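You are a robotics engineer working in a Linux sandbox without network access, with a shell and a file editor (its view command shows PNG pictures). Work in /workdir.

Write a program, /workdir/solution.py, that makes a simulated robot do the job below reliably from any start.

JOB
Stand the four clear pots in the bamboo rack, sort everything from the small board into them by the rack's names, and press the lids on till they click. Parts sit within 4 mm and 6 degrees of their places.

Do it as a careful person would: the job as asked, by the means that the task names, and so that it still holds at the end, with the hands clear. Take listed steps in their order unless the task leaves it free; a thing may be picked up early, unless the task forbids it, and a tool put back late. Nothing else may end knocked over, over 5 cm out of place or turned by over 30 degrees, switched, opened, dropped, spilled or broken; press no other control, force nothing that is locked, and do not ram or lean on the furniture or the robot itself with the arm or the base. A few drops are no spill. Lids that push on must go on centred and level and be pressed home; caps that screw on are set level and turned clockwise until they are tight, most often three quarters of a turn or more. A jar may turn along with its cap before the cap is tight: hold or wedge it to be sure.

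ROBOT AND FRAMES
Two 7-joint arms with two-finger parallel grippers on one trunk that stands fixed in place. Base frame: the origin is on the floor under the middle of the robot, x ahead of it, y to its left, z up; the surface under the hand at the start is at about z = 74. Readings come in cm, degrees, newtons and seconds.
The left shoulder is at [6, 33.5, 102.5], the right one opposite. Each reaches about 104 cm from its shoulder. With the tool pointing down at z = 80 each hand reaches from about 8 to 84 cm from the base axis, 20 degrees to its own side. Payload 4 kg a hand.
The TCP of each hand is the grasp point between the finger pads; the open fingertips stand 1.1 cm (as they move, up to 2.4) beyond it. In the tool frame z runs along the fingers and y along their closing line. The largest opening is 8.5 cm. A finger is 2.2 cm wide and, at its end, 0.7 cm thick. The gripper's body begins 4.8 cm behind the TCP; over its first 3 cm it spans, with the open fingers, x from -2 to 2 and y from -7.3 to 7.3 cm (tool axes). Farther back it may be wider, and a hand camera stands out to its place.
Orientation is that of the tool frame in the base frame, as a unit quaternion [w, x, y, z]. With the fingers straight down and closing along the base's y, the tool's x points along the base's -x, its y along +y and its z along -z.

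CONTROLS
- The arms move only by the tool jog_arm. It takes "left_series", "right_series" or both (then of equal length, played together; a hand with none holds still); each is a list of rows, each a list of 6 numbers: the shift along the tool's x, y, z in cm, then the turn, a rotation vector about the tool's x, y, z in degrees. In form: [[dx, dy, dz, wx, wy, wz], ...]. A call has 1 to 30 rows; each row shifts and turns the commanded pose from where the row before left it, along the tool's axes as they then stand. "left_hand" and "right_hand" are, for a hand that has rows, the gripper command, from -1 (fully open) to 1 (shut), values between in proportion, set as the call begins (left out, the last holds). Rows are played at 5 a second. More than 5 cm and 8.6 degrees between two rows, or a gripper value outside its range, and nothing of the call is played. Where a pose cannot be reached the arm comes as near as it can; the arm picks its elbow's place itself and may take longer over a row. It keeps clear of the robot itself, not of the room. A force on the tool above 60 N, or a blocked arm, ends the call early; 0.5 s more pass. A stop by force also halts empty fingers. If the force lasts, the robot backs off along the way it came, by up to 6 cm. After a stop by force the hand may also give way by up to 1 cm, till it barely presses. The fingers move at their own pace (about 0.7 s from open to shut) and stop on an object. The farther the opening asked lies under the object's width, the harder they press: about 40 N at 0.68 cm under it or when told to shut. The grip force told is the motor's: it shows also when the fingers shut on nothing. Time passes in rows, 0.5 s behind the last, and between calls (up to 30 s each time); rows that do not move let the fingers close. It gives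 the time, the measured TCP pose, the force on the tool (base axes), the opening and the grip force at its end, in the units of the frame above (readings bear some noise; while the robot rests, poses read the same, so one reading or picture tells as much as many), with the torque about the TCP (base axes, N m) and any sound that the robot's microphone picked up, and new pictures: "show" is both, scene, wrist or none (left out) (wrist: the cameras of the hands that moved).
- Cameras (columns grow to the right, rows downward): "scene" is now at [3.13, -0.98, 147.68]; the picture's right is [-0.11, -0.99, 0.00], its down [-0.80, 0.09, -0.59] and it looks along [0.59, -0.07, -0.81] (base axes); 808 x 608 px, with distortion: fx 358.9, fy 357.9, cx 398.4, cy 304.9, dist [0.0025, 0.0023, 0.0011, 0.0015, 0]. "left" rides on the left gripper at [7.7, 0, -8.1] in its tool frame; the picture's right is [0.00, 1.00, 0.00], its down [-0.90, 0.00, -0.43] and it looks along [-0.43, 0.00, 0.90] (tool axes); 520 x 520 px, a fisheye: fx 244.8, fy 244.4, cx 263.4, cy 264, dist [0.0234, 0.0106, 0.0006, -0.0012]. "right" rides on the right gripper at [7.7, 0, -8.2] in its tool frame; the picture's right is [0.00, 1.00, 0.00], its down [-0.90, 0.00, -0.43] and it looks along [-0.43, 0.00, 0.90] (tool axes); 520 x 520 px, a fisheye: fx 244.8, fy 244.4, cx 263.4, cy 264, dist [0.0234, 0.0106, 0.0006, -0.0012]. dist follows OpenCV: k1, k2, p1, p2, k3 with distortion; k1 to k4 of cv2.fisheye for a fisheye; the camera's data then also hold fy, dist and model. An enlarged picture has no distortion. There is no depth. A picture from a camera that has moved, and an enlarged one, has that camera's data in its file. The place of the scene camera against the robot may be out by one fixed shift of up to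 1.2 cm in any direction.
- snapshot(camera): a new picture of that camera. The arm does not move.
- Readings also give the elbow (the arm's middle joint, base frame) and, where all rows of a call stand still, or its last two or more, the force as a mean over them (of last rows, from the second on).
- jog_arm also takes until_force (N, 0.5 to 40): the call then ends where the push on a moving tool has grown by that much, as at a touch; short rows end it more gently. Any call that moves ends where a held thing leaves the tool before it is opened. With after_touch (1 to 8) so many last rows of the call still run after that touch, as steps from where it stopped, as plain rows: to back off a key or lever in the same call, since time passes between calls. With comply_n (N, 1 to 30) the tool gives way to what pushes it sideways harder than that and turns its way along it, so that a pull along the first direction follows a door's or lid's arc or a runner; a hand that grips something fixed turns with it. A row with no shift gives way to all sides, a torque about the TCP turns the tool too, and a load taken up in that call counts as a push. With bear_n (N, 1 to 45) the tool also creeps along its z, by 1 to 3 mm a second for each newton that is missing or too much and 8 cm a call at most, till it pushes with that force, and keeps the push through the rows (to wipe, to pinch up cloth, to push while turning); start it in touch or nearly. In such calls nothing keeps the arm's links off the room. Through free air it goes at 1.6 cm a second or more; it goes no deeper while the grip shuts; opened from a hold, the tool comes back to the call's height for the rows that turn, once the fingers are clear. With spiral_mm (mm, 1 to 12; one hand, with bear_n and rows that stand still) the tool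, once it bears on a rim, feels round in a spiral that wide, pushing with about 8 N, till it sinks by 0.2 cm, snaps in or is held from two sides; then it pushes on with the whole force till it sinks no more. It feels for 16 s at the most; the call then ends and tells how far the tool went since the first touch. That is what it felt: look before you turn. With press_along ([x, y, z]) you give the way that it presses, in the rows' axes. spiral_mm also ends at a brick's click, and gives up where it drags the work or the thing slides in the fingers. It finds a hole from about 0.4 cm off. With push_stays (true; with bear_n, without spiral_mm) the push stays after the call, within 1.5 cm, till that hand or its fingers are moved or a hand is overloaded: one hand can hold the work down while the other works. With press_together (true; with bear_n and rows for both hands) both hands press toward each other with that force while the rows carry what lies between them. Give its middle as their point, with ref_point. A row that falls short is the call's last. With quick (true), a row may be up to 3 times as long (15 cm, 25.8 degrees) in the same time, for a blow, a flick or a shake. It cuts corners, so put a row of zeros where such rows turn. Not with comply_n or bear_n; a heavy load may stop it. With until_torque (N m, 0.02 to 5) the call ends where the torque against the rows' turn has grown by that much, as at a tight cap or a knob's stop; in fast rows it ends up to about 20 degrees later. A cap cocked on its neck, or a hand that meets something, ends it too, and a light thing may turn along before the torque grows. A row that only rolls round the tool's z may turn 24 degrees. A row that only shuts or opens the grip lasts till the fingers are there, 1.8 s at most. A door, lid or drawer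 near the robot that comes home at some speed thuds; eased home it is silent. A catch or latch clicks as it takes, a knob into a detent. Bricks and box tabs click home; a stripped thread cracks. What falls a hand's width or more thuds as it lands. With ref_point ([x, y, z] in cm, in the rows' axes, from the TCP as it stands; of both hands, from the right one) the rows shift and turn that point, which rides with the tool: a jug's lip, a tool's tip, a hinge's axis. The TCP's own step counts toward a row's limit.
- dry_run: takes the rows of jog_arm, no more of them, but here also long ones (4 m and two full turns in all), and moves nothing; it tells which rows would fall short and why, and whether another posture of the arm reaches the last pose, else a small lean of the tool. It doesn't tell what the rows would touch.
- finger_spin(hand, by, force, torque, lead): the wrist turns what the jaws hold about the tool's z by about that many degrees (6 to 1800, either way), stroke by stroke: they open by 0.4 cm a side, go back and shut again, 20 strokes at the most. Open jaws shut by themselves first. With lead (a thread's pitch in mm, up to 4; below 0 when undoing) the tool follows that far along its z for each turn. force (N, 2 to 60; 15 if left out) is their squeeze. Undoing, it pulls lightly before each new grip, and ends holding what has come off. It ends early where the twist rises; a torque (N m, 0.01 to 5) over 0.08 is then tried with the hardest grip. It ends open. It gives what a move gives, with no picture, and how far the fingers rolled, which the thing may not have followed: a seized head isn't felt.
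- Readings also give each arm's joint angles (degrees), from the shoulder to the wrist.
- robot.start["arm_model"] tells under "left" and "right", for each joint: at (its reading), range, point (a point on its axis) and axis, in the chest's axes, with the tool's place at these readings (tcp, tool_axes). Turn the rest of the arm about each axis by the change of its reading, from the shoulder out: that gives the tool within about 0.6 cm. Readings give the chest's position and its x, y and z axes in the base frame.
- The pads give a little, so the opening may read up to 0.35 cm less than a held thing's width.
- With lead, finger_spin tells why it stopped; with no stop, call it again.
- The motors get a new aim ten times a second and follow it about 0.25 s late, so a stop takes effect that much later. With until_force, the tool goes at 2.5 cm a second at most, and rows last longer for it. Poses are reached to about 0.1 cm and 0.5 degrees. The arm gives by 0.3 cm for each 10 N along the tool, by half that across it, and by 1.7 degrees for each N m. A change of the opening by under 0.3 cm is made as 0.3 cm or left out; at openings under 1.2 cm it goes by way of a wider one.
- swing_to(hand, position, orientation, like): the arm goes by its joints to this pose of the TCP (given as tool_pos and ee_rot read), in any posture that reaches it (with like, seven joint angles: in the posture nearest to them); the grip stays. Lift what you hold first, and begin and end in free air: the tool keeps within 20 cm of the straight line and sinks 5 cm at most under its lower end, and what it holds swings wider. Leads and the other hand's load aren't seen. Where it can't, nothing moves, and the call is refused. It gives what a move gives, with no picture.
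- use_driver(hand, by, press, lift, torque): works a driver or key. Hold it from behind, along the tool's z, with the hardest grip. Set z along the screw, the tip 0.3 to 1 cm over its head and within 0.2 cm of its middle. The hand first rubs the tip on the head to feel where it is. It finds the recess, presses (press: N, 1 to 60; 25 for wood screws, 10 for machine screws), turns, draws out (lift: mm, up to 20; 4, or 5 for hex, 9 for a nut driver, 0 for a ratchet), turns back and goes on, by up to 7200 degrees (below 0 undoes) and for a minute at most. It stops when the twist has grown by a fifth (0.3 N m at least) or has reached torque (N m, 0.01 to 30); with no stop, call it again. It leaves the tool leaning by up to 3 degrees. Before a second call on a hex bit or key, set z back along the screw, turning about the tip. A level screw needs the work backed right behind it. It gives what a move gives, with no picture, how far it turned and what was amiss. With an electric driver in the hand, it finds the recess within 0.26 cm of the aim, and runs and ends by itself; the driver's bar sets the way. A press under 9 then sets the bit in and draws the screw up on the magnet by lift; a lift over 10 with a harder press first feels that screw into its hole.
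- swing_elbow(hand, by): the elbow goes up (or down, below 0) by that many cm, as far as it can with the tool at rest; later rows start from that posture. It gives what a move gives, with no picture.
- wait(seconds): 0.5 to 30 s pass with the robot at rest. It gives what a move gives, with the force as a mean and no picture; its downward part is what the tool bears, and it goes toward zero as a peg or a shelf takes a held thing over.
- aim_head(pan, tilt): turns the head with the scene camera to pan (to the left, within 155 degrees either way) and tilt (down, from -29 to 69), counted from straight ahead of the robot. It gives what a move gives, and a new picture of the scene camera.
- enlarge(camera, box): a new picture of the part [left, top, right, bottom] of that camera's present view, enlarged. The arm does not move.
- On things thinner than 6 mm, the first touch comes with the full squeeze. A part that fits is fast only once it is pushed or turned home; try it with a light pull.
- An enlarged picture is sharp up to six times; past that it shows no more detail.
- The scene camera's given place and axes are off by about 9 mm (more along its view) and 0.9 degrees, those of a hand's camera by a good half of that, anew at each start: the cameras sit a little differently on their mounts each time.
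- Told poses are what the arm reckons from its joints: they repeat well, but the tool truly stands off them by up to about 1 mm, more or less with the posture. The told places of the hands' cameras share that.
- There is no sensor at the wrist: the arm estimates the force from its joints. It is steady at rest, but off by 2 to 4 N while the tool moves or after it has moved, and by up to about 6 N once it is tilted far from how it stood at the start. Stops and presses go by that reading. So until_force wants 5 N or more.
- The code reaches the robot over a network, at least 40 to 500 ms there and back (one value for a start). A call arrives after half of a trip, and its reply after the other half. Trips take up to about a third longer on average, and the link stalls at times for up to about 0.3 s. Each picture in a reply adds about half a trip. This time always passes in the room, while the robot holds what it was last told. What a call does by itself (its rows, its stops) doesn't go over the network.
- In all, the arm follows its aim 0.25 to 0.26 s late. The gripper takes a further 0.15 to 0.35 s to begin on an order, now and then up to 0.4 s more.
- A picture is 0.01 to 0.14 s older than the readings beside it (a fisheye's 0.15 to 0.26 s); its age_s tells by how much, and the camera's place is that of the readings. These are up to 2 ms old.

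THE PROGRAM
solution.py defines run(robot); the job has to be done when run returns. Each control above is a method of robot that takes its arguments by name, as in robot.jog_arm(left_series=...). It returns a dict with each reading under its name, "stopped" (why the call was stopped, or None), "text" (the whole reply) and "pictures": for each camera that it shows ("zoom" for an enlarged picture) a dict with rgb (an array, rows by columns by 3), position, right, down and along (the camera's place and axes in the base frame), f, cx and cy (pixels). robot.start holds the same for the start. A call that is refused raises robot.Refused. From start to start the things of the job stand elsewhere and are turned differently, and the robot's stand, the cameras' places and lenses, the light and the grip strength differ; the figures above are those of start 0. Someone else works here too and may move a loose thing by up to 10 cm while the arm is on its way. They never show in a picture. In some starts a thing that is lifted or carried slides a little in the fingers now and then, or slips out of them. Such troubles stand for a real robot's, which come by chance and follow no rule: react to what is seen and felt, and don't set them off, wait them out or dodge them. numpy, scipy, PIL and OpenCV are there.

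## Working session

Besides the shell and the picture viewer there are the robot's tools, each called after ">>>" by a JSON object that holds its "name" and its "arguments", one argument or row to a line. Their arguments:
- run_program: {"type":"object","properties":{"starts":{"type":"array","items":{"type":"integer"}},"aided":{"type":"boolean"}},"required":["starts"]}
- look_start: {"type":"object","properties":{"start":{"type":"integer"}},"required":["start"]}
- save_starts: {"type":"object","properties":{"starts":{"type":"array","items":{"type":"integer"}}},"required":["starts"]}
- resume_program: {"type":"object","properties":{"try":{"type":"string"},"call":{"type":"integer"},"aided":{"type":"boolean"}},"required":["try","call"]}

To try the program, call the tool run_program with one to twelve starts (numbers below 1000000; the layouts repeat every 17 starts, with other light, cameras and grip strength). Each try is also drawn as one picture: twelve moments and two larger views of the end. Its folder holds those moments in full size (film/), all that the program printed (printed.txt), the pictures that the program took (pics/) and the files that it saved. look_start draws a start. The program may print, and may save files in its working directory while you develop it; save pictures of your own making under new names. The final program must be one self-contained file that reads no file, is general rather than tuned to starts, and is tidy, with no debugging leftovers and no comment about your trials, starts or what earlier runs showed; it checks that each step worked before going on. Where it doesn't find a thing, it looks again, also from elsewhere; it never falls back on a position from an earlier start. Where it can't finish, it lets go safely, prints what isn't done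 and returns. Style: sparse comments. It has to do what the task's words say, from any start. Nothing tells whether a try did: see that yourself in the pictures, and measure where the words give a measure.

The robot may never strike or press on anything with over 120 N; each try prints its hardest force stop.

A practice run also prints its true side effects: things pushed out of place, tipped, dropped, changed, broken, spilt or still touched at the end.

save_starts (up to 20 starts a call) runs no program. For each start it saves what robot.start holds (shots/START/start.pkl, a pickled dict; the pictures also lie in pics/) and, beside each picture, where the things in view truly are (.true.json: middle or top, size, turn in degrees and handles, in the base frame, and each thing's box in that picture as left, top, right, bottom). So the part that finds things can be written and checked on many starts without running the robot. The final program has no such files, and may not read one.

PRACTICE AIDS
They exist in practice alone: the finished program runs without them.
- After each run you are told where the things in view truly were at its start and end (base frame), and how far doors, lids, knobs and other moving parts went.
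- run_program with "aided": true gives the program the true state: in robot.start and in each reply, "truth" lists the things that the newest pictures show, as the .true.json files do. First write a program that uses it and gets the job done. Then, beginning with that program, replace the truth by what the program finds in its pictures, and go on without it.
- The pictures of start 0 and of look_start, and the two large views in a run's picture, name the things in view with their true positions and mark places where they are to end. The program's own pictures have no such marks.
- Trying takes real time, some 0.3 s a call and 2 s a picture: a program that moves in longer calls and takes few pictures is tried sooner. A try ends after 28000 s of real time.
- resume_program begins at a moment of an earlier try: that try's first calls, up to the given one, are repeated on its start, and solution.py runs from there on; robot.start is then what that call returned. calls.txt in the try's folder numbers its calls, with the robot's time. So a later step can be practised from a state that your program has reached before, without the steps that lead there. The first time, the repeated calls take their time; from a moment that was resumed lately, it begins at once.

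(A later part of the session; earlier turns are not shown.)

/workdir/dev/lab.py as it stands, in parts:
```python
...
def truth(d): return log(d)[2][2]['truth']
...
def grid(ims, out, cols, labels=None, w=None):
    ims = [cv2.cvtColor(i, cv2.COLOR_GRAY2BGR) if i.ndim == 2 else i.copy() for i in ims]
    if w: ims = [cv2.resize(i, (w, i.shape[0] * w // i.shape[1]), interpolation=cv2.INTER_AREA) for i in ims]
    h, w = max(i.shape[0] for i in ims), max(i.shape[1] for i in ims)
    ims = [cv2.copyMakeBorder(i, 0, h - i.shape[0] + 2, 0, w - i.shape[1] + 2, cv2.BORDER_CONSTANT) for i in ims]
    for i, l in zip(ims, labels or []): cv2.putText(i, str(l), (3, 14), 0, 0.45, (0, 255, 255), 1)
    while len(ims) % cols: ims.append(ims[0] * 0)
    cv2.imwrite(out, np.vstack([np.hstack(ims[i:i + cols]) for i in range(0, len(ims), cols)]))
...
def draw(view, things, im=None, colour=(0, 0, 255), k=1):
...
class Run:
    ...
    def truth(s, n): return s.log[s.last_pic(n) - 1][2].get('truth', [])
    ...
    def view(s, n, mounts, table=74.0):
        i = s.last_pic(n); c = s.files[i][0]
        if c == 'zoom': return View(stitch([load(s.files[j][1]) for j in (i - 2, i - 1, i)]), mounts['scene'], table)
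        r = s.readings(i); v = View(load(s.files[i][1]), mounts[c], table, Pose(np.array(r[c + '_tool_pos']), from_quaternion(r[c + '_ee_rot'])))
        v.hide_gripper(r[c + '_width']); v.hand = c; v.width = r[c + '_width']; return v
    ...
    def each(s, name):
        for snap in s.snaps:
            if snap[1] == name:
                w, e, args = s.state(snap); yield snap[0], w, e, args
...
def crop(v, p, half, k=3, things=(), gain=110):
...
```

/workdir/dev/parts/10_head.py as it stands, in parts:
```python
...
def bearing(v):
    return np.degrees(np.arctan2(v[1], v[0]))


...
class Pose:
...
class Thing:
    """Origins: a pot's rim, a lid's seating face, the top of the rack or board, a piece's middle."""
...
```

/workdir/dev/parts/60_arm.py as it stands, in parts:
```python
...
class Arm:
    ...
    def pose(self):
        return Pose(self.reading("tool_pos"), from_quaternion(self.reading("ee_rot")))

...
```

```bash
cd /workdir/dev; cat parts/80_job.py; cat devwrap.py; cat lab.py
```

```text
# ---------------------------------------------------------------- the job

class Job:
    def __init__(self, robot):
        self.link, self.world = Link(robot), World()
        self.arms = [Arm(self.link, hand) for hand in HANDS]
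        self.eyes, self.planner = Eyes(self.link, self.world), Planner(self.world, self.arms)
        self.wells, self.closed, self.failures = {}, set(), Counter()

    def run(self):
        if not any(attempt(self.prepare) for _ in range(TRIES)):
            return
        stage = "pot"
        for _ in range(MOST_STEPS):
            task = next((task for task in self.undone() if self.ready(*task) and self.failures[task] < TRIES), None)
            if stage != stage_of(task):
                stage = stage_of(task)
                attempt(self.survey)
            elif not task:
                return
            elif not attempt(self.do, *task):
                self.failures[task] += 1
                self.recover()
        attempt(self.park)

    def undone(self):
        """What is left, in order, as pairs of kind and well."""
        world = self.world
        return ([("pot", well) for well in WELLS if not world.at(well, "pot")]
                + [(kind, self.wells[kind]) for kind, count in WANTED.items() if self.wells[kind] not in self.closed
                   and len(world.at(self.wells[kind], kind)) < max(count, len(world.all(kind)))]
                + [("lid", well) for well in WELLS if well not in self.closed])

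    def ready(self, kind, well):
        strays = [piece for piece in self.world.at(well, *WANTED) if self.wells[piece.kind] != well]
        return next(task for task in self.undone() if task[1] == well) == (kind, well) and not (kind == "lid" and strays)

    def report(self):
        if not self.wells:
            return ["everything"]
        names = {well: name for name, well in self.wells.items()}
        return [f"sorting the {kind}" if kind in WANTED else f"the {kind} for {names[well]}" for kind, well in self.undone()]

    # ------------------------------------------------------------ getting about

    def prepare(self):
        for arm in self.arms:
            arm.swing(Pose(np.array(WAY_HOME[arm.hand], float), arm.home.R))
            arm.go([arm.home])
        self.learn_cameras(self.eyes.survey())
        self.world.things = []
        self.wells = read_labels(self.eyes.survey(), self.world.rack)

    def learn_cameras(self, overview):
        """Look at the pots and the rack from several sides, to find how each camera sits on its mount."""
        world, views = self.world, [overview]
        for arm in self.arms:
            for across, height, yaw, roll, pitch in (22, 19, 40, 0, 0), (11, 16, 95, 15, 0), (2, 19, 185, 0, 0), (-4, 18, 120, 0, 20):
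                p = [world.rack.p[0] - 14, world.rack.p[1] / 2 + arm.side * across, world.table + height]
                with suppress(Setback):
                    self.travel(arm, Pose(np.array(p), hand_turn(arm.side * yaw, arm.side * roll, pitch)))
                    views.append(self.eyes.look(arm))
        self.park()
        world.table += calibrate(views, [world.filled_rack(), *world.all("pot")], self.eyes.mounts)[0]

    def travel(self, arm, goal, opening=None, then=()):
        self.park(but=arm)
        stops, _ = self.planner.route(arm, arm.state, goal, max(opening or 0, arm.width), then=then)
        if not stops:
            raise Setback(f"there is no clear way for the {arm.hand} hand")
        arm.go(stops, opening)

    def park(self, but=None):
        for arm in self.arms:
            if arm is not but and arm.miss(arm.home) > 2:
                stops, _ = self.planner.route(arm, arm.state, arm.home, arm.width)
                arm.go(stops or [arm.pose.shifted(-HOVER * arm.pose.axis), arm.home])
                if np.abs(arm.state[1] - HOME[arm.hand][2]).max() > 12:
                    arm.swing(arm.home)

    def survey(self):
        self.park()
        self.eyes.survey()

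    def peer(self, spot):
        arm, pose = self.planner.lookout(spot)
        self.travel(arm, pose)
        return self.eyes.look(arm)

    def search(self, kind):
        """Look for a missing thing with the hand cameras: in the open pots, then all over the table."""
        world = self.world
        pots = [well for well in WELLS if kind in WANTED and world.at(well, "pot") and not world.at(well, "lid")]
        spots = [(well, world.seat(well)) for well in pots] + [(None, spot) for spot in product((44, 70), (36, 12, -12, -36))]
        for well, spot in spots:
            with suppress(Setback):
                view = self.peer(spot)
                if well is None:
                    world.things += [thing for thing in self.eyes.sight(view, around(spot, 18), [kind]) if world.is_new(thing)][:1]
                else:
                    self.eyes.inspect(view, well)
            if not world.lacks(kind):
                return
        raise Setback(f"no further {kind} is in sight")

    def recover(self):
        for arm in self.arms:
            for step in self.put_aside, self.put_down:
                if arm.load:
                    attempt(step, arm)
            if arm.miss(arm.home) > 2:
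                attempt(self.withdraw, arm, max(arm.width, arm.asked))
        attempt(self.survey)

    # ------------------------------------------------------------ steps

    def do(self, kind, well):
        thing = self.thing_for(kind, well)
        if not thing:
            return self.search(kind)
        spots = self.planner.spots_in(well, kind)
        plan = self.planner.choose(thing, spots)
        if not plan or plan[1].cost > 4:
            halfway = self.planner.resting_spots(thing)
            relay = self.planner.choose(thing, halfway)
            if not plan or relay and relay[1].cost < plan[1].cost - 3:
                self.failures[kind, well] += 0.5
                return self.put_aside(self.take(thing, halfway, relay))
        arm = self.take(thing, spots, plan)
        place = {"pot": self.stand_pot, "lid": self.press_lid}.get(kind, self.sort_piece)
        if not any(arm.load and attempt(place, arm, well) for _ in range(3)):
            raise Setback(f"the {kind} has to be tried afresh")
        self.failures[kind, well] /= 2

    def thing_for(self, kind, well):
        world = self.world
        wells = [task[1] for task in self.undone() if task[0] == kind]
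        loose = [thing for thing in world.all(kind) if world.well_of(thing) != well] if kind in WANTED else \
                [thing for thing in world.all(kind) if world.well_of(thing) in (None, *wells)]
        nearest = min(loose, key=lambda thing: flat_distance(thing.p, world.seat(well)), default=None)
        if kind in WANTED or not nearest or flat_distance(nearest.p, world.seat(well)) < 2 * LID_RADIUS:
            return nearest
        costs = [[flat_distance(thing.p, world.seat(other)) ** 2 - 1e5 * (other == well) for thing in loose] for other in wells]
        return loose[dict(zip(*optimize.linear_sum_assignment(costs)))[wells.index(well)]]

    def take(self, thing, spots, plan):
        for _ in range(3):
            if not plan:
                self.eyes.dismiss(thing)
                raise Setback(f"there is no way to take the {thing.kind}")
            arm, grasp = plan
            self.travel(arm, grasp.hover, grasp.opening, [grasp.pose])
            self.eyes.locate(self.eyes.look(arm), thing)
            plan = self.planner.choose(thing, spots, [arm])
            if plan and arm.miss(plan[1].hover) < 3.5:
                grasp = plan[1]
                break
        else:
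            raise Setback(f"the {thing.kind} does not stay put")
        arm.go([grasp.hover], grasp.opening)
        self.planner.tried.append(grasp.pose)
        if arm.feel(grasp.pose) > 0.8:
            raise Setback(f"the fingers met something on their way to the {thing.kind}")
        if thing.kind in WANTED:
            arm.squeeze(grasp.width)
        else:
            arm.jog([STILL] * 6, 0)
        if not arm.holds() or not -0.9 < arm.width - grasp.width < 0.6:
            arm.let_go(grasp.opening)
            raise Setback(f"the fingers did not get hold of the {thing.kind}")
        arm.load = Load.of(thing, replace(grasp, pose=arm.pose, width=arm.width))
        self.world.things.remove(thing)
        return arm

    def carry(self, arm, spots):
        """Bring the load over one of the spots; returns the pose that leaves it there."""
        delivery = self.planner.delivery(arm, arm.state, arm.load, spots)
        if not delivery:
            raise Setback(f"there is no way to carry the {arm.load.thing.kind}")
        placing, stops = delivery
        arm.go(stops[:1])
        arm.go(stops[1:])
        return placing.pose

    def line_up(self, arm, well):
        """Hold a pot or lid level right over its seat; returns the pose that seats it."""
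        load, kind = arm.load, arm.load.thing.kind
        bottom = Pose(-height_of(kind) * UP)
        self.carry(arm, self.planner.spots_in(well, kind))
        for _ in range(4):
            view = self.eyes.look(arm)
            self.eyes.check_grip(view, load)
            seat, held = self.eyes.find_seat(view, well, load) + bottom.p, arm.pose @ load.grip @ bottom
            level = held.tilt < (4 if kind == "pot" else 2)
            R = held.R if level and kind == "pot" else align(held.axis, UP) @ held.R
            goal = Pose(seat, R) @ (load.grip @ bottom).inverse()
            arm.go([self.planner.above(load, goal)])
            if level and flat_distance(held.p, seat) < 0.3:
                return goal
        raise Setback(f"the {kind} does not line up")

    def lower(self, arm, goal, allowed):
        """Go down to the goal; a touch more than `allowed` above it is a setback."""
        if arm.feel(goal.shifted(-0.4 * UP)) > allowed + 0.4:
            arm.go([self.planner.above(arm.load, goal)])
            raise Setback(f"the {arm.load.thing.kind} meets something above its place")

    def release(self, arm):
        """Let go and back off; returns the thing where it was left."""
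        thing, opening = arm.load.thing, arm.load.release
        thing.pose = arm.pose @ arm.load.grip
        if thing.kind in WANTED:
            thing.pose = Pose(at_height(thing.p, self.world.ground(thing.p) + height_of(thing.kind)), about_z(bearing(thing.pose.R[:, 0])))
        self.world.things.append(thing)
        self.withdraw(arm, opening)
        return thing

    def withdraw(self, arm, opening):
        arm.let_go(opening)
        arm.go([arm.pose.raised_to(min(arm.pose.p[2] + HOVER, self.world.table + 15))])

    def put_aside(self, arm):
        goal = self.carry(arm, self.planner.resting_spots(arm.load.thing))
        arm.feel(goal.shifted(-0.3 * UP))
        self.release(arm)

    def put_down(self, arm):
        p = (arm.pose @ arm.load.grip).p
        arm.feel(arm.pose.shifted((self.world.ground(p) + height_of(arm.load.thing.kind) - p[2]) * UP))
        self.release(arm)

    def confirm(self, arm, thing, well):
        view = self.eyes.look(arm)
        self.eyes.check_rack(view)
        self.eyes.locate(view, thing)
        if self.world.well_of(thing) != well:
            raise Setback(f"the {thing.kind} does not sit in its place")

    def stand_pot(self, arm, well):
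        self.lower(arm, self.line_up(arm, well), 0.7)
        self.confirm(arm, self.release(arm), well)

    def sort_piece(self, arm, well):
        kind = arm.load.thing.kind
        goal, before = self.carry(arm, self.planner.spots_in(well, kind)), self.world.seat(well)
        goal = goal.shifted(self.eyes.find_seat(self.eyes.look(arm), well, arm.load) - before)
        arm.go([self.planner.above(arm.load, goal)])
        self.lower(arm, goal.shifted(0.4 * UP), 2.0)
        self.release(arm)
        if kind not in self.eyes.inspect(self.eyes.look(arm), well):
            if kind not in self.eyes.inspect(self.peer(self.world.seat(well)), well):
                raise Setback(f"the {kind} does not show in its pot")
        if any(self.world.piled(piece) for piece in self.world.all(kind)):
            raise Setback(f"the {kind} lies too high for the lid")

    def press_lid(self, arm, well):
        held = arm.pose @ arm.load.grip
        self.link.snapped = False
        if norm(held.p - self.world.seat(well, "lid")) > 0.3 or held.tilt > 2:
            self.lower(arm, self.line_up(arm, well), 0.7)
        down = (-UP @ arm.pose.R).tolist()
        for press in {"bear_n": 20}, {"bear_n": 32}, {"bear_n": 45}, {"bear_n": 45, "spiral_mm": 4}:
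            if not self.link.snapped:
                arm.jog([STILL] * 10, press_along=down, **press)
        if self.link.snapped:
            self.closed.add(well)
        self.confirm(arm, self.release(arm), well)
        if well not in self.closed:
            raise Setback("the lid did not click")


def stage_of(task):
    return task and ("piece" if task[0] in WANTED else task[0])


def run(robot):
    job = Job(robot)
    job.run()
    left = job.report()
    print(f"Not done: {', '.join(left)}." if left else "The pots stand in the rack, filled and closed.")


# ======================= development wrapper (not part of the final program)
import pickle, time, traceback, functools
np.set_printoptions(precision=2, suppress=True, linewidth=200)
LOG, NOTES, SNAPS = [], [], []
def note(*a):
    NOTES.append(f'[{len(LOG)}] ' + ' '.join(str(x) for x in a))
def _d(x):
    if isinstance(x, Thing): return f'{x.kind}@{x.p}' + (f'tilt{x.pose.tilt:.0f}' if x.kind in ('pot', 'lid') else f'yaw{bearing(x.pose.R[:, 0]):.0f}')
    if isinstance(x, Pose):
        y, l = yaw_and_lean(x.R); return f'{x.p}y{y:.0f}' + (f'r{l[0]:.0f}p{l[1]:.0f}' if norm(l) > 1 else '')
    if isinstance(x, Option): return f'<c{x.cost:.1f} {_d(x.pose)} o{x.opening:.1f}>'
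    if isinstance(x, Arm): return x.hand
    if isinstance(x, Load): return f'load({x.thing.kind} {x.grip.p})'
    if isinstance(x, (list, tuple)): return '(' + ', '.join(_d(y) for y in x) + ')'
    if isinstance(x, np.ndarray): return str(x) if x.size < 8 else '..'
    if isinstance(x, float): return f'{x:.2f}'
    if isinstance(x, View): return 'view'
    return str(x)
_call = Link.__call__
def _logged(self, control, **k):
    entry = [control, k, None]; LOG.append(entry)
    r = _call(self, control, **k)
    entry[2] = {a: ({c: {x: y for x, y in p.items() if x != 'rgb'} for c, p in b.items()} if a == 'pictures' else b) for a, b in r.items()}
    if r.get('heard'): note('HEARD', r['heard'])
    if r.get('stopped') and 'until_force' not in k: note('STOPPED', r['stopped'][:150])
    if 'out of reach' in r['text']: note('REACH', [l for l in r['text'].split('\n') if 'out of reach' in l][0][:300])
    return r
Link.__call__ = _logged
def _true(link, kind, p):
    for n, k, r in LOG[::-1]:
        if r and r.get('pictures'):
            ts = [t for t in r.get('truth', []) if {'pot': t['name'] == 'prep pot', 'lid': 'pot lid' in t['name'], 'rack': 'rack' in t['name']}.get(kind, kind in t['name'])]
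            if not ts: return ''
            t = min(ts, key=lambda t: flat_distance(t['centre'], p))
            return f"err{p[:2] - np.array(t['centre'][:2])} z{t['centre'][2]} t{t['tilt']}"
def _wrap(cls, name, after=None, snap=False):
    f = getattr(cls, name)
    @functools.wraps(f)
    def g(self, *a, **k):
        if snap:
            w = JOB.world
            SNAPS.append((len(LOG), name, pickle.dumps(dict(table=w.table, area=w.area, mounts={n: (m.error, m.gain) for n, m in JOB.eyes.mounts.items()},
                things=[(t.kind, t.p, t.pose.R) for t in [w.rack, w.board, *w.sheets, *w.things] if t],
                args=[(x.kind, x.p, x.pose.R) if isinstance(x, Thing) else (x.thing.kind, x.grip.p, x.grip.R) if isinstance(x, Load) else x for x in a if not isinstance(x, (View, Arm, list))]))))
        before = _d([x for x in a if not isinstance(x, View)])
        try: out = f(self, *a, **k)
        except Setback as e:
            note(name, before, 'SETBACK', e); raise
        note(name, before, '->', _d(out) if out is not None else '', after(self, out, *a) if after else '')
        return out
    setattr(cls, name, g)
_arm = lambda s, o, *a: f"at {_d(s.pose)} w{s.width:.2f} gf{s.reading('gripper_force'):.0f} F{s.reading('wrist_force')} {'stop' if s.link.readings.get('stopped') else ''}"
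_wrap(Arm, 'feel', _arm); _wrap(Arm, 'squeeze', _arm)
_wrap(Planner, 'choose', snap=True); _wrap(Job, 'carry', lambda s, o, arm, *a: _arm(arm, o) + f" j{arm.state[1].round()}")
_wrap(Eyes, 'survey', lambda s, o: f'table {s.world.table:.2f} ' + '; '.join(f'{_d(t)} {_true(s.link, t.kind, t.p)}' for t in [s.world.rack] + s.world.things), True)
_wrap(Eyes, 'locate', lambda s, o, v, t: f'{_d(t)} {_true(s.link, t.kind, t.p)}', True)
_wrap(Eyes, 'check_grip', lambda s, o, v, l: f"{_d(Thing(l.thing.kind, v.tool @ l.grip))} {_true(s.link, l.thing.kind, (v.tool @ l.grip).p)}", True)
_wrap(Eyes, 'find_seat', lambda s, o, *a: f"rack {_true(s.link, 'rack', s.world.rack.p)} pot {_true(s.link, 'pot', o)}", True)
_wrap(Eyes, 'inspect', lambda s, o, v, w, *a: '; '.join(f'{_d(t)} {_true(s.link, t.kind, t.p)}' for t in s.world.at(w, *WANTED)), True)
_wrap(Job, 'learn_cameras', lambda s, o, *a: {n: m.error for n, m in s.eyes.mounts.items()})
_wrap(Job, 'do'); _wrap(Job, 'stand_pot'); _wrap(Job, 'sort_piece'); _wrap(Job, 'press_lid'); _wrap(Job, 'put_aside'); _wrap(Job, 'put_down'); _wrap(Job, 'search')
FAULTS = {}
def _faults(robot):
    """Planned faults: the n-th long carry of a kind is dropped part way; the rack's noted place is shifted."""
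    rnd = np.random.default_rng(int(abs(robot.start['left_tool_pos'][0] * 1e4 + robot.start['right_tool_pos'][2] * 100)) + FAULT_SEED)
    for kind, n in FAULT_KINDS.items(): FAULTS[kind] = [int(rnd.integers(n)), rnd.uniform(0.05, 1.0), rnd]
_carry, _go = Job.carry, Arm.go
def _carry2(self, arm, spots):
    kind = arm.load.thing.kind; f = FAULTS.get(kind); g = FAULTS.get('rack')
    if g:
        g[0] -= 1
        if g[0] == -1:
            d = heading(g[2].uniform(0, 360)) * g[2].uniform(3, 9); note('FAULT rack shifted', d)
            self.world.move_rack(self.world.rack.pose.shifted(d)); spots = spots + np.r_[d, 0]
    if f:
        f[0] -= 1
        if f[0] == -1:
            placing, stops = self.planner.delivery(arm, arm.state, arm.load, spots)
            poses = arm.between(arm.pose, stops); n = max(1, int(f[1] * len(poses)))
            arm.play(poses[:n]); note('FAULT drop', kind, _d(arm.pose), f'{n}/{len(poses)}')
            arm.link('jog_arm', **{f'{arm.hand}_series': [STILL] * 3, f'{arm.hand}_hand': 1 - 2 * (arm.width + 0.6) / 8.5})
            arm.jog([STILL] * 4, arm.asked)
    return _carry(self, arm, spots)
Job.carry = _carry2
FAULT_SEED, FAULT_KINDS = 0, {}
_init = Job.__init__
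def _job(self, robot):
    global JOB; JOB = self; _faults(robot); _init(self, robot)
Job.__init__ = _job
_run = run
def run(robot):
    t0 = time.time()
    try: _run(robot)
    except Exception: print(traceback.format_exc()[-900:])
    finally:
        print(f"calls {len(LOG)} t={JOB.link.readings['t']} real {time.time() - t0:.0f}s cpu {time.process_time():.0f}s")
        if type(robot).__name__ != 'Replay':
            open('notes.txt', 'w').write('\n'.join(NOTES) + '\n')
            pickle.dump(LOG, open('log.pkl', 'wb')); pickle.dump(SNAPS, open('snaps.pkl', 'wb'))
            pickle.dump({k: v for k, v in robot.start.items() if k != 'pictures'}, open('start.pkl', 'wb'))
import glob, json, pickle, os, sys
import numpy as np, cv2
np.set_printoptions(precision=2, suppress=True, linewidth=170)
def source(upto='99'):
    return ''.join(open(f).read() for f in sorted(glob.glob('/workdir/dev/parts/*.py')) if os.path.basename(f)[:2] <= upto)
for f in sorted(glob.glob('/workdir/dev/parts/*.py')):
    exec(compile(open(f).read(), f, 'exec'))
def load(path):
    p = json.load(open(path[:-4] + '.json')); p['rgb'] = cv2.imread(path)[..., ::-1].copy(); return p
SURVEYS = sorted(glob.glob('/workdir/runs/01[012]_start*'), key=lambda d: int(d.split('start')[1]) % 17)
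def name(d): return d.split('start')[1]
def log(d): return pickle.load(open(d + '/log.pkl', 'rb'))
def truth(d): return log(d)[2][2]['truth']
def scene(d, mount=None):
    return View(stitch([load(f) for f in sorted(glob.glob(d + '/pics/*_zoom.png'))[:3]]), mount or Mount(), 74.0)
def show(rgb, k=110):
    return np.clip(rgb * k, 0, 255).astype(np.uint8)[..., ::-1].copy()
def up(img): return np.ascontiguousarray(img[::-1, ::-1])
def grid(ims, out, cols, labels=None, w=None):
    ims = [cv2.cvtColor(i, cv2.COLOR_GRAY2BGR) if i.ndim == 2 else i.copy() for i in ims]
    if w: ims = [cv2.resize(i, (w, i.shape[0] * w // i.shape[1]), interpolation=cv2.INTER_AREA) for i in ims]
    h, w = max(i.shape[0] for i in ims), max(i.shape[1] for i in ims)
    ims = [cv2.copyMakeBorder(i, 0, h - i.shape[0] + 2, 0, w - i.shape[1] + 2, cv2.BORDER_CONSTANT) for i in ims]
    for i, l in zip(ims, labels or []): cv2.putText(i, str(l), (3, 14), 0, 0.45, (0, 255, 255), 1)
    while len(ims) % cols: ims.append(ims[0] * 0)
    cv2.imwrite(out, np.vstack([np.hstack(ims[i:i + cols]) for i in range(0, len(ims), cols)]))
def hand_views(d, mounts, only=None):
    out = []; last = None
    for i, (n, k, r) in enumerate(log(d)):
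        if 'left_tool_pos' in r: last = r
        if n == 'snapshot' and k['camera'] in HANDS:
            h = k['camera']; f = min(glob.glob(f'{d}/pics/*_{h}.png'), key=lambda f: np.linalg.norm(np.array(json.load(open(f[:-4] + '.json'))['position']) - r['pictures'][h]['position']))
            v = View(load(f), mounts[h], 74.0, Pose(np.array(last[h + '_tool_pos']), from_quaternion(last[h + '_ee_rot'])))
            v.hide_gripper(last[h + '_width']); v.file = f; out.append(v)
    return out
def true_things(tr):
    out = []
    for t in tr:
        c = np.array(t['centre'])
        if 'pizza' in t['name'] or not any(k in t['name'] for k in ('pot', 'rack', *WANTED)): continue
        if t['name'] == 'prep pot': out.append(Thing('pot', Pose(at_height(c, t['foot_top_z'][0] + RIM_HEIGHT))))
        elif 'rack' in t['name']: out.append(Thing('rack', Pose(at_height(c, 76), about_z(t['yaw']))))
        elif 'lid' in t['name']: out.append(Thing('lid', Pose(at_height(c, t['foot_top_z'][0] + PLUG_DEPTH))))
        else: out.append(Thing([k for k in WANTED if k in t['name']][0], Pose(c, about_z(t['yaw'] + 45))))
    return out
def draw(view, things, im=None, colour=(0, 0, 255), k=1):
    im = show(view.rgb) if im is None else im
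    for t in things:
        if t.kind in ('jalapeno', 'thyme', 'scallion'):
            pts = [rectangle(HALF_SIZE[t.kind][:2], 0.4)[0]]
        else: pts = [o[0] for o in outlines(t, t.pose.inverse() @ view.pose.p)]
        for q in view.project(t.pose @ np.vstack(pts)):
            cv2.circle(im, tuple(int(round(v)) for v in (q + .5) * k - .5), 0 if k == 1 else 1, colour, -1)
    return im
def calibrated(d):
    ms, th = pickle.load(open('/workdir/dev/cal.pkl', 'rb'))[d]
    return {n: Mount(e, g) for n, (e, g) in ms.items()}, [Thing(k, Pose(p, R)) for k, p, R in th]
class Run:
    def __init__(s, d):
        s.d = d = d if d.startswith('/') else glob.glob('/workdir/runs/' + d)[0]
        s.name = os.path.basename(d).replace('_start', 's')
        s.log = pickle.load(open(d + '/log.pkl', 'rb')); s.snaps = [(n, f, pickle.loads(b)) for n, f, b in pickle.load(open(d + '/snaps.pkl', 'rb'))]
        files = {c: sorted(glob.glob(f'{d}/pics/*_{c}.png'), key=lambda f: int(os.path.basename(f).split('_')[0]))[c != 'zoom':] for c in ('left', 'right', 'scene', 'zoom')}
        s.files = {}
        for i, (n, k, r) in enumerate(s.log):
            for c in (r or {}).get('pictures', {}): s.files[i + 1] = (c, files[c].pop(0))
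    def last_pic(s, n): return max(i for i in s.files if i <= n)
    def readings(s, n): return next(r for _, _, r in s.log[:n][::-1] if r and 'left_tool_pos' in r)
    def truth(s, n): return s.log[s.last_pic(n) - 1][2].get('truth', [])
    def picture(s, n): return load(s.files[s.last_pic(n)][1])
    def view(s, n, mounts, table=74.0):
        i = s.last_pic(n); c = s.files[i][0]
        if c == 'zoom': return View(stitch([load(s.files[j][1]) for j in (i - 2, i - 1, i)]), mounts['scene'], table)
        r = s.readings(i); v = View(load(s.files[i][1]), mounts[c], table, Pose(np.array(r[c + '_tool_pos']), from_quaternion(r[c + '_ee_rot'])))
        v.hide_gripper(r[c + '_width']); v.hand = c; v.width = r[c + '_width']; return v
    def state(s, snap):
        n, f, b = snap; w = World(); w.table, w.area = b['table'], b['area']
        for k, p, R in b['things']:
            t = Thing(k, Pose(p, R))
            if k in ('rack', 'board'): setattr(w, k, t)
            elif k == 'sheet': w.sheets.append(t)
            else: w.things.append(t)
        e = Eyes(None, w); e.mounts = {c: Mount(er.copy(), g) for c, (er, g) in b['mounts'].items()}
        return w, e, b['args']
    def each(s, name):
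        for snap in s.snaps:
            if snap[1] == name:
                w, e, args = s.state(snap); yield snap[0], w, e, args
def runs(*pats): return [Run(d) for p in pats for d in sorted(glob.glob('/workdir/runs/' + p)) if os.path.exists(d + '/snaps.pkl')]
def crop(v, p, half, k=3, things=(), gain=110):
    c = np.clip(v.project(np.array([p]))[0].round().astype(int), 0, v.rgb.shape[1::-1]); o = c - half
    im = cv2.warpAffine(v.rgb, np.array([[k, 0, (.5 - o[0]) * k - .5], [0, k, (.5 - o[1]) * k - .5]], float), (2 * half * k,) * 2, flags=cv2.INTER_CUBIC)
    im = show(im, gain)
    for ts, col in things:
        for t in ts:
            pts = [rectangle(HALF_SIZE[t.kind][:2], 0.4)[0]] if t.kind in ('jalapeno', 'thyme', 'scallion') else [x[0] for x in outlines(t, t.pose.inverse() @ v.pose.p)]
            for q in v.project(t.pose @ np.vstack(pts)): cv2.circle(im, tuple(int(round(x)) for x in (q - o + .5) * k - .5), 1, col, -1)
    return im
def scatter(pts, u, v, size=420):
    """pts: list of (x, y, colour, cross)"""
    im = np.full((size, size, 3), 255, np.uint8); P = np.array([p[:2] for p in pts], float); lo, hi = np.nanmin(P, 0), np.nanmax(P, 0); lo, hi = lo - .06 * (hi - lo), hi + .06 * (hi - lo)
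    f = lambda x, y: (int((x - lo[0]) / (hi[0] - lo[0]) * size), int(size - (y - lo[1]) / (hi[1] - lo[1]) * size))
    for ax in 0, 1:
        st = min((s for s in (.01, .02, .05, .1, .2, .5, 1, 2, 5, 10) if (hi - lo)[ax] / s < 9), default=10)
        for t in np.arange(np.ceil(lo[ax] / st) * st, hi[ax], st):
            a, b = (f(t, lo[1]), f(t, hi[1])) if ax == 0 else (f(lo[0], t), f(hi[0], t)); cv2.line(im, a, b, (220, 220, 220)); cv2.putText(im, f'{t:.2g}' if abs(t) > 1e-9 else '0', (a[0] + 1, a[1] - 3), 0, .35, (0, 0, 0))
    for x, y, c, cross in pts:
        if np.isfinite(x + y): cv2.drawMarker(im, f(x, y), c, cv2.MARKER_TILTED_CROSS, 6) if cross else cv2.circle(im, f(x, y), 2, c, -1)
    cv2.putText(im, f'x {u}  y {v}', (120, 14), 0, .5, (0, 0, 0)); return im
```

```bash
cd /workdir/dev; cat sumr.py t31.py t17.py t29.py t30.py; ls ../runs | tail -30; grep -n -i "onion" ../runs/028_start34/notes.txt | cut -c1-260 | head -80
```

```text
from lab import *
import re
for r in runs(*sys.argv[1:]):
    N=open(r.d+'/notes.txt').read().split('\n')
    print('==',r.name,len(r.log),'calls')
    ins=[(n,w) for n,w,e,a in r.each('inspect') if a[0]==0]
    if ins and r.truth(ins[-1][0]):
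        n,w=ins[-1]; s=w.seat(0)
        print('  onions',[f'r{flat_distance(u.p,s):.1f}/{bearing(u.p-s):.0f}/z{u.p[2]}' for u in true_things(r.truth(n)) if u.kind=='onion'])
    presses=[]; 
    for n,k,x in r.log:
        if 'bear_n' in k: presses.append(f"{k['bear_n']}{'s' if 'spiral_mm' in k else ''}{'!' if x and x.get('heard') else ''}")
    lid=[re.search(r'-> (\S+)',l).group(1) for i,l in enumerate(N) if ' feel ' in l and i and 'find_seat' in N[i-1] and 'load(lid' in N[i-1]]
    pot=[re.search(r'-> (\S+)',l).group(1) for i,l in enumerate(N) if ' feel ' in l and i and 'find_seat' in N[i-1] and 'load(pot' in N[i-1]]
    pc=[(re.search(r'-> (\S+)',l) or 'xx')[1] for i,l in enumerate(N) if ' feel ' in l and i and 'find_seat' in N[i-1] and not re.search('load.(pot|lid)',N[i-1])]
    print('  presses',' '.join(presses),'| lid',' '.join(lid),'| pot',' '.join(pot),'| pieces',' '.join(pc))
    for l in N:
        if ('SETBACK' in l and re.search(r'\] (do|stand_pot|sort_piece|press_lid|put_aside|put_down) ',l) and 'afresh' not in l) or 'FAULT' in l or 'REACH' in l or ('HEARD' in l and 'snap' not in l) or ('STOPPED' in l and 'it sank' not in l): print('  ',l[:170])
from lab import *
r=Run(sys.argv[1])
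for i in range(int(sys.argv[2]),int(sys.argv[3])+1):
    n,k,x=r.log[i-1]
    h=[h for h in HANDS if h+'_series' in k]
    if not h: print(i,n,k); continue
    h=h[0]
    print(i,n,len(k[h+'_series']),'ask',round((1-k[h+'_hand'])*8.5/2,2) if h+'_hand' in k else None,{a:b for a,b in k.items() if h not in a},'t',x['t'],x[h+'_tool_pos'],'w',x[h+'_width'],'gf',x[h+'_gripper_force'],'F',x[h+'_wrist_force'],x.get('heard'),(x['stopped'] or '')[:70])
from lab import *
import time
import lab; lab.DEBUG=bool(os.environ.get("DEBUG"))
def compare(w,T):
    out=[];E={}
    T=list(T)
    for t in w.things:
        c=[u for u in T if u.kind==t.kind and flat_distance(u.p,t.p)<2.5]
        if not c: out.append(f'FALSE {t.kind}{t.p.round(1)}'); continue
        u=min(c,key=lambda u:flat_distance(u.p,t.p)); T.remove(u); e=t.p-u.p
        if norm(e[:2])>0.75 or abs(e[2])>0.6: out.append(f'{t.kind}{u.p.round(1)}err{e.round(1)}t{t.pose.tilt:.0f}')
    return out+[f'MISS {u.kind}{u.p.round(1)}' for u in T if u.kind!='rack']
if len(sys.argv)<2:
  for d in SURVEYS:
    m,th=calibrated(d); w=World(); e=Eyes(None,w); e.mounts=m; e.overview=lambda pan: scene(d,m['scene'])
    t0=time.time(); e.survey(); print(name(d),f'{time.time()-t0:.1f}s',min(t.support[0] for t in w.all('onion')).round(2),*compare(w,true_things(truth(d))))
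for r in runs(*sys.argv[1:]):
    S=[s for s in r.snaps if s[1]=='survey']
    for snap in S[1:]:
        w,e,a=r.state(snap); n=snap[0]+4
        if abs(w.table-74)>0.5: continue
        e.overview=lambda pan: r.view(n,e.mounts,w.table)
        if os.environ.get('FRESH'): w.things=w.all('pot')
        e.survey(); T=true_things(r.truth(n)); rk=[u for u in T if u.kind=='rack'][0]
        c=compare(w,T)
        if c or flat_distance(w.rack.p,rk.p)>0.3: print(r.name,n,'rack',(w.rack.p-rk.p)[:2].round(1),*c)
# measured onion heights in pots
from lab import *
for r in runs(*sys.argv[1:]):
    for n,w,e,a in r.each('inspect'):
        if a[0]!=0: continue
        v=r.view(n,e.mounts,w.table); s=w.seat(0)
        T=[u for u in true_things(r.truth(n)) if u.kind=='onion' and flat_distance(u.p,s)<5]
        G=[g for g in find_pieces(v,around(s,7),w.levels()[0],[]) if flat_distance(g.p,s)<4]
        print(r.name,n,'true',[str((u.p-s).round(1)) for u in T],'seen',[f'{g.kind[0]}{(g.p-s).round(1)} {g.support[0]:.2f}' for g in G if g.kind=='onion'])
from lab import *
ims=[]
for pat,N in (('018_start17',105),('018_start22',109),('018_start18',106),('018_start20',108)):
    r=Run(pat)
    for n,w,e,a in r.each('inspect'):
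        if n!=N: continue
        v=r.view(n,e.mounts,w.table); s=w.seat(0)
        T=[u for u in true_things(r.truth(n)) if u.kind=='onion' and flat_distance(u.p,s)<5]
        G=[pose for lift in (0,1.4,2.8) for pose in round_shapes(v,around(s,7),w.levels()[0]+lift)]
        print(pat,[ (g.p-T[0].p).round(1) for g in G])
        for g in [T[0].pose]+G:
            f=fit_freely(v,Thing('onion',g),0.2,0.03,0); print('   ',(f.pose.p-T[0].p).round(1),round(f.support,2),round(f.shown,2))
        ims.append(crop(v,T[0].p,70,3)); 
grid(ims,'m0.png',2)
018_start18
018_start20
018_start21
018_start22
018_start28
019_start19
019_start23
019_start24
019_start25
019_start26
019_start27
019_start29
019_start30
019_start31
019_start32
019_start33
020_start27
021_start27
022_start27
023_start27
024_start27
025_start27
026_start27
027_start27
028_start34
028_start35
028_start37
028_start38
028_start40
028_start44
1:[8] survey () -> view table 74.00 rack@[ 61.01 -13.72  76.  ]yaw-81 err[ 0.11 -0.82] z75.0 t0; pot@[ 39.78 -32.75  79.3 ]tilt0 err[-0.22 -1.15] z76.7 t0; pot@[44.54 -8.49 79.3 ]tilt0 err[ 0.04 -0.69] z76.7 t0; pot@[42.17  5.96 79.3 ]tilt0 err[ 0.17 -0.44] z7
3:[30] survey () -> view table 74.04 rack@[ 60.88 -12.98  76.04]yaw-80 err[-0.02 -0.08] z75.0 t0; pot@[ 40.01 -31.68  79.34]tilt0 err[ 0.01 -0.08] z76.7 t0; pot@[44.5  -7.86 79.34]tilt0 err[ 0.   -0.06] z76.7 t0; pot@[ 42.99 -19.62  79.34]tilt0 err[-0.01 -0.02
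32:[71] survey () -> view table 74.04 rack@[ 71.4  -13.99  76.04]yaw-93 err[ 0.   -0.09] z75.0 t0; pot@[73.47  1.3  79.94]tilt0 err[0.07 0.  ] z77.3 t0; pot@[ 40.01 -31.68  79.34]tilt0 err[ 0.01 -0.08] z76.7 t0; pot@[ 42.99 -19.62  79.34]tilt0 err[-0.01 -0.02]
68:[119] survey () -> view table 74.04 rack@[ 71.39 -14.05  76.04]yaw-93 err[-0.01 -0.15] z75.0 t0; pot@[73.48  1.25 79.94]tilt0 err[ 0.08 -0.05] z77.3 t0; pot@[72.8  -9.   79.94]tilt0 err[ 0.  -0.1] z77.3 t0; pot@[ 72.46 -19.13  79.94]tilt0 err[ 0.06 -0.13] z
69:[119] choose (onion@[81.4  -4.8  75.64]yaw0, ..) -> (right, <c5.3 [80.95 -4.8  77.52]y180r0p30 o4.4>) 
70:[119] choose (onion@[81.4  -4.8  75.64]yaw0, ..) -> (right, <c5.3 [80.95 -4.8  77.52]y180r0p30 o4.4>) 
71:[121] locate (onion@[81.4  -4.8  75.64]yaw0) ->  onion@[81.03  1.43 75.64]yaw0 err[21.03 -8.37] z75.5 t143
72:[121] choose (onion@[81.03  1.43 75.64]yaw0, .., (right)) -> (right, <c3.6 [80.68  1.43 77.34]y180r0p30 o5.2>) 
73:[123] locate (onion@[81.03  1.43 75.64]yaw0) SETBACK the onion is not where it was seen
74:[123] do (onion, 0) SETBACK the onion is not where it was seen
75:[130] survey () -> view table 74.04 rack@[ 71.39 -14.05  76.04]yaw-93 err[-0.01 -0.15] z75.0 t0; pot@[73.48  1.25 79.94]tilt0 err[ 0.08 -0.05] z77.3 t0; pot@[72.8  -9.01 79.94]tilt0 err[ 0.   -0.11] z77.3 t0; pot@[ 72.46 -19.13  79.94]tilt0 err[ 0.06 -0.13]
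76:[130] choose (onion@[59.93  9.76 75.64]yaw-0, ..) -> (left, <c0.0 [60.2  10.23 77.14]y60 o5.2>) 
77:[132] locate (onion@[59.93  9.76 75.64]yaw-0) ->  onion@[60.    9.72 75.64]yaw-0 err[-0.   -0.08] z75.5 t143
78:[132] choose (onion@[60.    9.72 75.64]yaw-0, .., (left)) -> (left, <c0.0 [60.27 10.19 77.14]y60 o5.2>) 
82:[138] find_seat (0, load(onion [0.49 0.   1.46])) -> [73.36  1.18 79.94] rack err[ 0.01 -0.16] z75.0 t0 pot err[-0.04 -0.12] z77.3 t0
84:[143] inspect (0) -> (onion) onion@[74.78  0.45 76.64]yaw0 err[-0.12 -0.15] z76.6 t90
86:[143] do (onion, 0) ->  
87:[143] choose (onion@[64.29 30.05 75.64]yaw-0, ..) -> (left, <c0.0 [64.76 29.78 77.14]y150 o5.2>) 
88:[145] locate (onion@[64.29 30.05 75.64]yaw-0) ->  onion@[64.66 30.07 75.64]yaw0 err[ 0.16 -0.23] z75.6 t0
89:[145] choose (onion@[64.66 30.07 75.64]yaw0, .., (left)) -> (left, <c0.0 [65.14 29.79 77.14]y150 o5.2>) 
93:[151] find_seat (0, load(onion [-0.52  0.    1.64])) -> [73.6   1.35 79.94] rack err[-0.1  -0.08] z75.0 t0 pot err[ 0.   -0.05] z77.3 t0
95:[156] inspect (0) -> (onion, onion) onion@[74.05  3.52 76.64]yaw0 err[ 0.05 -0.18] z76.7 t12; onion@[75.49  0.38 76.64]yaw0 err[-0.11 -0.22] z76.5 t114
97:[156] do (onion, 0) ->  
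98:[156] choose (onion@[43.66 36.93 75.64]yaw-0, ..) -> (left, <c0.0 [43.52 37.46 77.14]y105 o5.2>) 
99:[158] locate (onion@[43.66 36.93 75.64]yaw-0) ->  onion@[43.93 36.95 75.64]yaw-0 err[ 0.13 -0.25] z75.6 t0
100:[158] choose (onion@[43.93 36.95 75.64]yaw-0, .., (left)) -> (left, <c0.0 [43.79 37.48 77.14]y105 o5.2>) 
104:[164] sort_piece (left, 0) SETBACK the onion slipped out of the fingers
105:[164] do (onion, 0) SETBACK the onion has to be tried afresh
106:[171] survey () -> view table 74.04 rack@[ 71.43 -14.02  76.04]yaw-93 err[-0.07 -0.12] z75.0 t0; pot@[73.56  1.27 79.94]tilt0 err[ 0.06 -0.23] z77.3 t0; pot@[72.85 -8.98 79.94]tilt0 err[ 0.05 -0.08] z77.3 t0; pot@[ 72.47 -19.1   79.94]tilt0 err[-0.03 -0.1 
107:[171] choose (onion@[83.52  2.89 75.64]yaw0, ..) -> (left, <c2.7 [83.26  2.96 77.21]y165r-0p30 o5.2>) 
108:[174] locate (onion@[83.52  2.89 75.64]yaw0) SETBACK the onion is not where it was seen
109:[174] do (onion, 0) SETBACK the onion is not where it was seen
110:[182] survey () -> view table 74.04 rack@[ 71.43 -14.02  76.04]yaw-93 err[-0.07 -0.12] z75.0 t0; pot@[73.56  1.27 79.94]tilt0 err[ 0.06 -0.23] z77.3 t0; pot@[72.85 -8.98 79.94]tilt0 err[ 0.05 -0.08] z77.3 t0; pot@[ 72.48 -19.1   79.94]tilt0 err[-0.02 -0.1 
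111:[182] choose (onion@[81.46 -4.85 75.64]yaw0, ..) -> (right, <c5.3 [81.01 -4.85 77.52]y180r0p30 o4.4>) 
112:[182] choose (onion@[81.46 -4.85 75.64]yaw0, ..) -> (right, <c5.3 [81.01 -4.85 77.52]y180r0p30 o4.4>) 
113:[184] locate (onion@[81.46 -4.85 75.64]yaw0) ->  onion@[81.04  1.5  75.64]yaw0 err[5.44 0.9 ] z76.5 t114
114:[184] choose (onion@[81.04  1.5  75.64]yaw0, .., (right)) -> (right, <c3.5 [80.7   1.5  77.34]y180r0p30 o5.2>) 
115:[186] locate (onion@[81.04  1.5  75.64]yaw0) SETBACK the onion is not where it was seen
116:[186] do (onion, 0) SETBACK the onion is not where it was seen
117:[193] survey () -> view table 74.04 rack@[ 71.43 -14.02  76.04]yaw-93 err[-0.07 -0.12] z75.0 t0; pot@[73.56  1.27 79.94]tilt0 err[ 0.06 -0.23] z77.3 t0; pot@[72.85 -8.98 79.94]tilt0 err[ 0.05 -0.08] z77.3 t0; pot@[ 72.47 -19.1   79.94]tilt0 err[-0.03 -0.1 
118:[193] choose (onion@[63.64 16.31 75.64]yaw0, ..) -> (left, <c0.1 [64.11 16.58 77.14]y30 o5.2>) 
119:[195] locate (onion@[63.64 16.31 75.64]yaw0) ->  onion@[63.7  16.28 75.64]yaw0 err[-0.   -0.22] z75.5 t143
120:[195] choose (onion@[63.7  16.28 75.64]yaw0, .., (left)) -> (left, <c0.1 [64.18 16.56 77.14]y30 o5.2>) 
124:[201] find_seat (0, load(onion [0.59 0.   1.55])) -> [73.46  1.32 79.94] rack err[-0.15  0.03] z75.0 t0 pot err[-0.04 -0.18] z77.3 t0
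126:[206] inspect (0) -> (onion, onion, onion) onion@[75.48  0.4  76.64]yaw0 err[-0.12 -0.2 ] z76.5 t114; onion@[71.87 -0.11 76.64]yaw-0 err[ 0.07 -0.31] z76.5 t114
127:[206] sort_piece (left, 0) SETBACK the onion lies too high for the lid
128:[206] do (onion, 0) SETBACK the onion has to be tried afresh
129:[213] survey () -> view table 74.04 rack@[ 71.43 -14.02  76.04]yaw-93 err[-0.07 -0.12] z75.0 t0; pot@[73.57  1.27 79.94]tilt0 err[ 0.07 -0.23] z77.3 t0; pot@[72.85 -8.98 79.94]tilt0 err[ 0.05 -0.08] z77.3 t0; pot@[ 72.48 -19.1   79.94]tilt0 err[-0.02 -0.1 
138:[231] survey () -> view table 74.04 rack@[ 71.44 -14.02  76.04]yaw-93 err[-0.06 -0.12] z75.0 t0; pot@[73.58  1.26 79.94]tilt0 err[ 0.08 -0.24] z77.3 t0; pot@[72.86 -8.98 79.94]tilt0 err[-0.04 -0.08] z77.3 t0; pot@[ 72.48 -19.11  79.94]tilt0 err[-0.02 -0.11
193:[300] survey () -> view table 74.04 rack@[ 71.42 -14.    76.04]yaw-93 err[-0.08 -0.1 ] z75.0 t0; pot@[73.55  1.29 79.94]tilt0 err[ 0.05 -0.21] z77.3 t0; pot@[72.84 -8.96 79.94]tilt0 err[ 0.04 -0.06] z77.3 t0; pot@[ 72.47 -19.08  79.94]tilt0 err[-0.03 -0.08
205:[318] survey () -> view table 74.04 rack@[ 71.42 -14.    76.04]yaw-93 err[-0.08 -0.1 ] z75.0 t0; pot@[73.55  1.29 79.94]tilt0 err[ 0.05 -0.21] z77.3 t0; pot@[72.84 -8.96 79.94]tilt0 err[ 0.04 -0.06] z77.3 t0; pot@[ 72.47 -19.08  79.94]tilt0 err[-0.03 -0.08
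244:[371] survey () -> view table 74.04 rack@[ 71.48 -14.02  76.04]yaw-93 err[-0.02 -0.12] z75.0 t0; pot@[73.61  1.27 79.94]tilt0 err[ 0.01 -0.23] z77.3 t0; pot@[72.9  -8.98 79.94]tilt0 err[-0.2  -0.28] z77.3 t0; pot@[ 72.53 -19.1   79.94]tilt0 err[ 0.03 -0.2 
```

```bash
cd /workdir/dev; cat > t34.py <<'EOF'
from lab import *
r=Run('028_start34')
ims=[]
for n,w,e,a in r.each('survey'):
    print(n,[ (s.p,round(bearing(s.pose.R[:,0]))) for s in w.sheets])
    if n+4 in (119,171) or n in (112,113,114,115,164,165,166,167):
        v=r.view(n+4,e.mounts,w.table)
        ims.append(crop(v,np.array([78,0,76.]),200,2))
for n,w,e,a in r.each('locate'):
    if n in (121,174):
        v=r.view(n,e.mounts,w.table); ims.append(cv2.resize(draw(v,[Thing('onion',Pose(np.array([81.03,1.43,75.64])))]),(800,800)))
grid(ims,'m0.png',2,w=700)
print([ (t['name'],t['centre']) for t in r.truth(119)])
EOF
python t34.py
```

```text
4 []
26 [(array([ 75.21, -16.25,  74.  ]), -90), (array([76.01, 70.15, 74.  ]), -90)]
67 [(array([ 74.68, -14.4 ,  74.04]), -89), (array([75.48, 70.8 , 74.04]), -90)]
115 [(array([75.2 , 70.8 , 74.04]), -90), (array([ 88.4 , -13.6 ,  74.04]), -95)]
126 [(array([75.19, 70.8 , 74.04]), -90), (array([ 88.39, -14.  ,  74.04]), -94)]
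167 [(array([75.19, 70.8 , 74.04]), -90), (array([ 88.39, -14.  ,  74.04]), -94)]
178 [(array([75.23, 70.8 , 74.04]), -90), (array([ 88.43, -14.  ,  74.04]), -94)]
189 [(array([75.23, 70.8 , 74.04]), -90), (array([ 88.43, -14.  ,  74.04]), -94)]
209 [(array([75.23, 70.8 , 74.04]), -90), (array([ 88.43, -14.4 ,  74.04]), -94)]
227 [(array([75.23, 70.8 , 74.04]), -90), (array([ 88.43, -14.4 ,  74.04]), -94)]
296 [(array([75.24, 70.8 , 74.04]), -90), (array([ 88.44, -14.  ,  74.04]), -94)]
314 [(array([75.22, 70.8 , 74.04]), -90), (array([ 88.42, -14.4 ,  74.04]), -94)]
367 [(array([75.22, 70.8 , 74.04]), -90), (array([ 88.42, -14.4 ,  74.04]), -94)]
[('bamboo prep rack', [71.4, -13.9, 75.0]), ('prep pot', [73.4, 1.3, 77.3]), ('prep pot', [72.8, -8.9, 77.3]), ('prep pot', [72.4, -19.0, 77.3]), ('prep pot', [71.8, -29.3, 77.3]), ('small peeled onion', [64.5, 30.3, 75.6]), ('small peeled onion', [43.8, 37.2, 75.6]), ('small peeled onion', [60.0, 9.8, 75.5]), ('small jalapeno', [57.0, 35.8, 75.1]), ('small jalapeno', [54.0, 22.7, 76.4]), ('thyme bunch', [38.4, 29.8, 74.9]), ('scallion bunch', [39.8, 19.2, 76.4]), ('prep pot lid', [45.3, -45.3, 75.6]), ('prep pot lid', [61.9, -44.3, 75.6]), ('prep pot lid', [76.1, -45.3, 75.6]), ('prep pot lid', [85.2, 21.9, 75.6])]
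```

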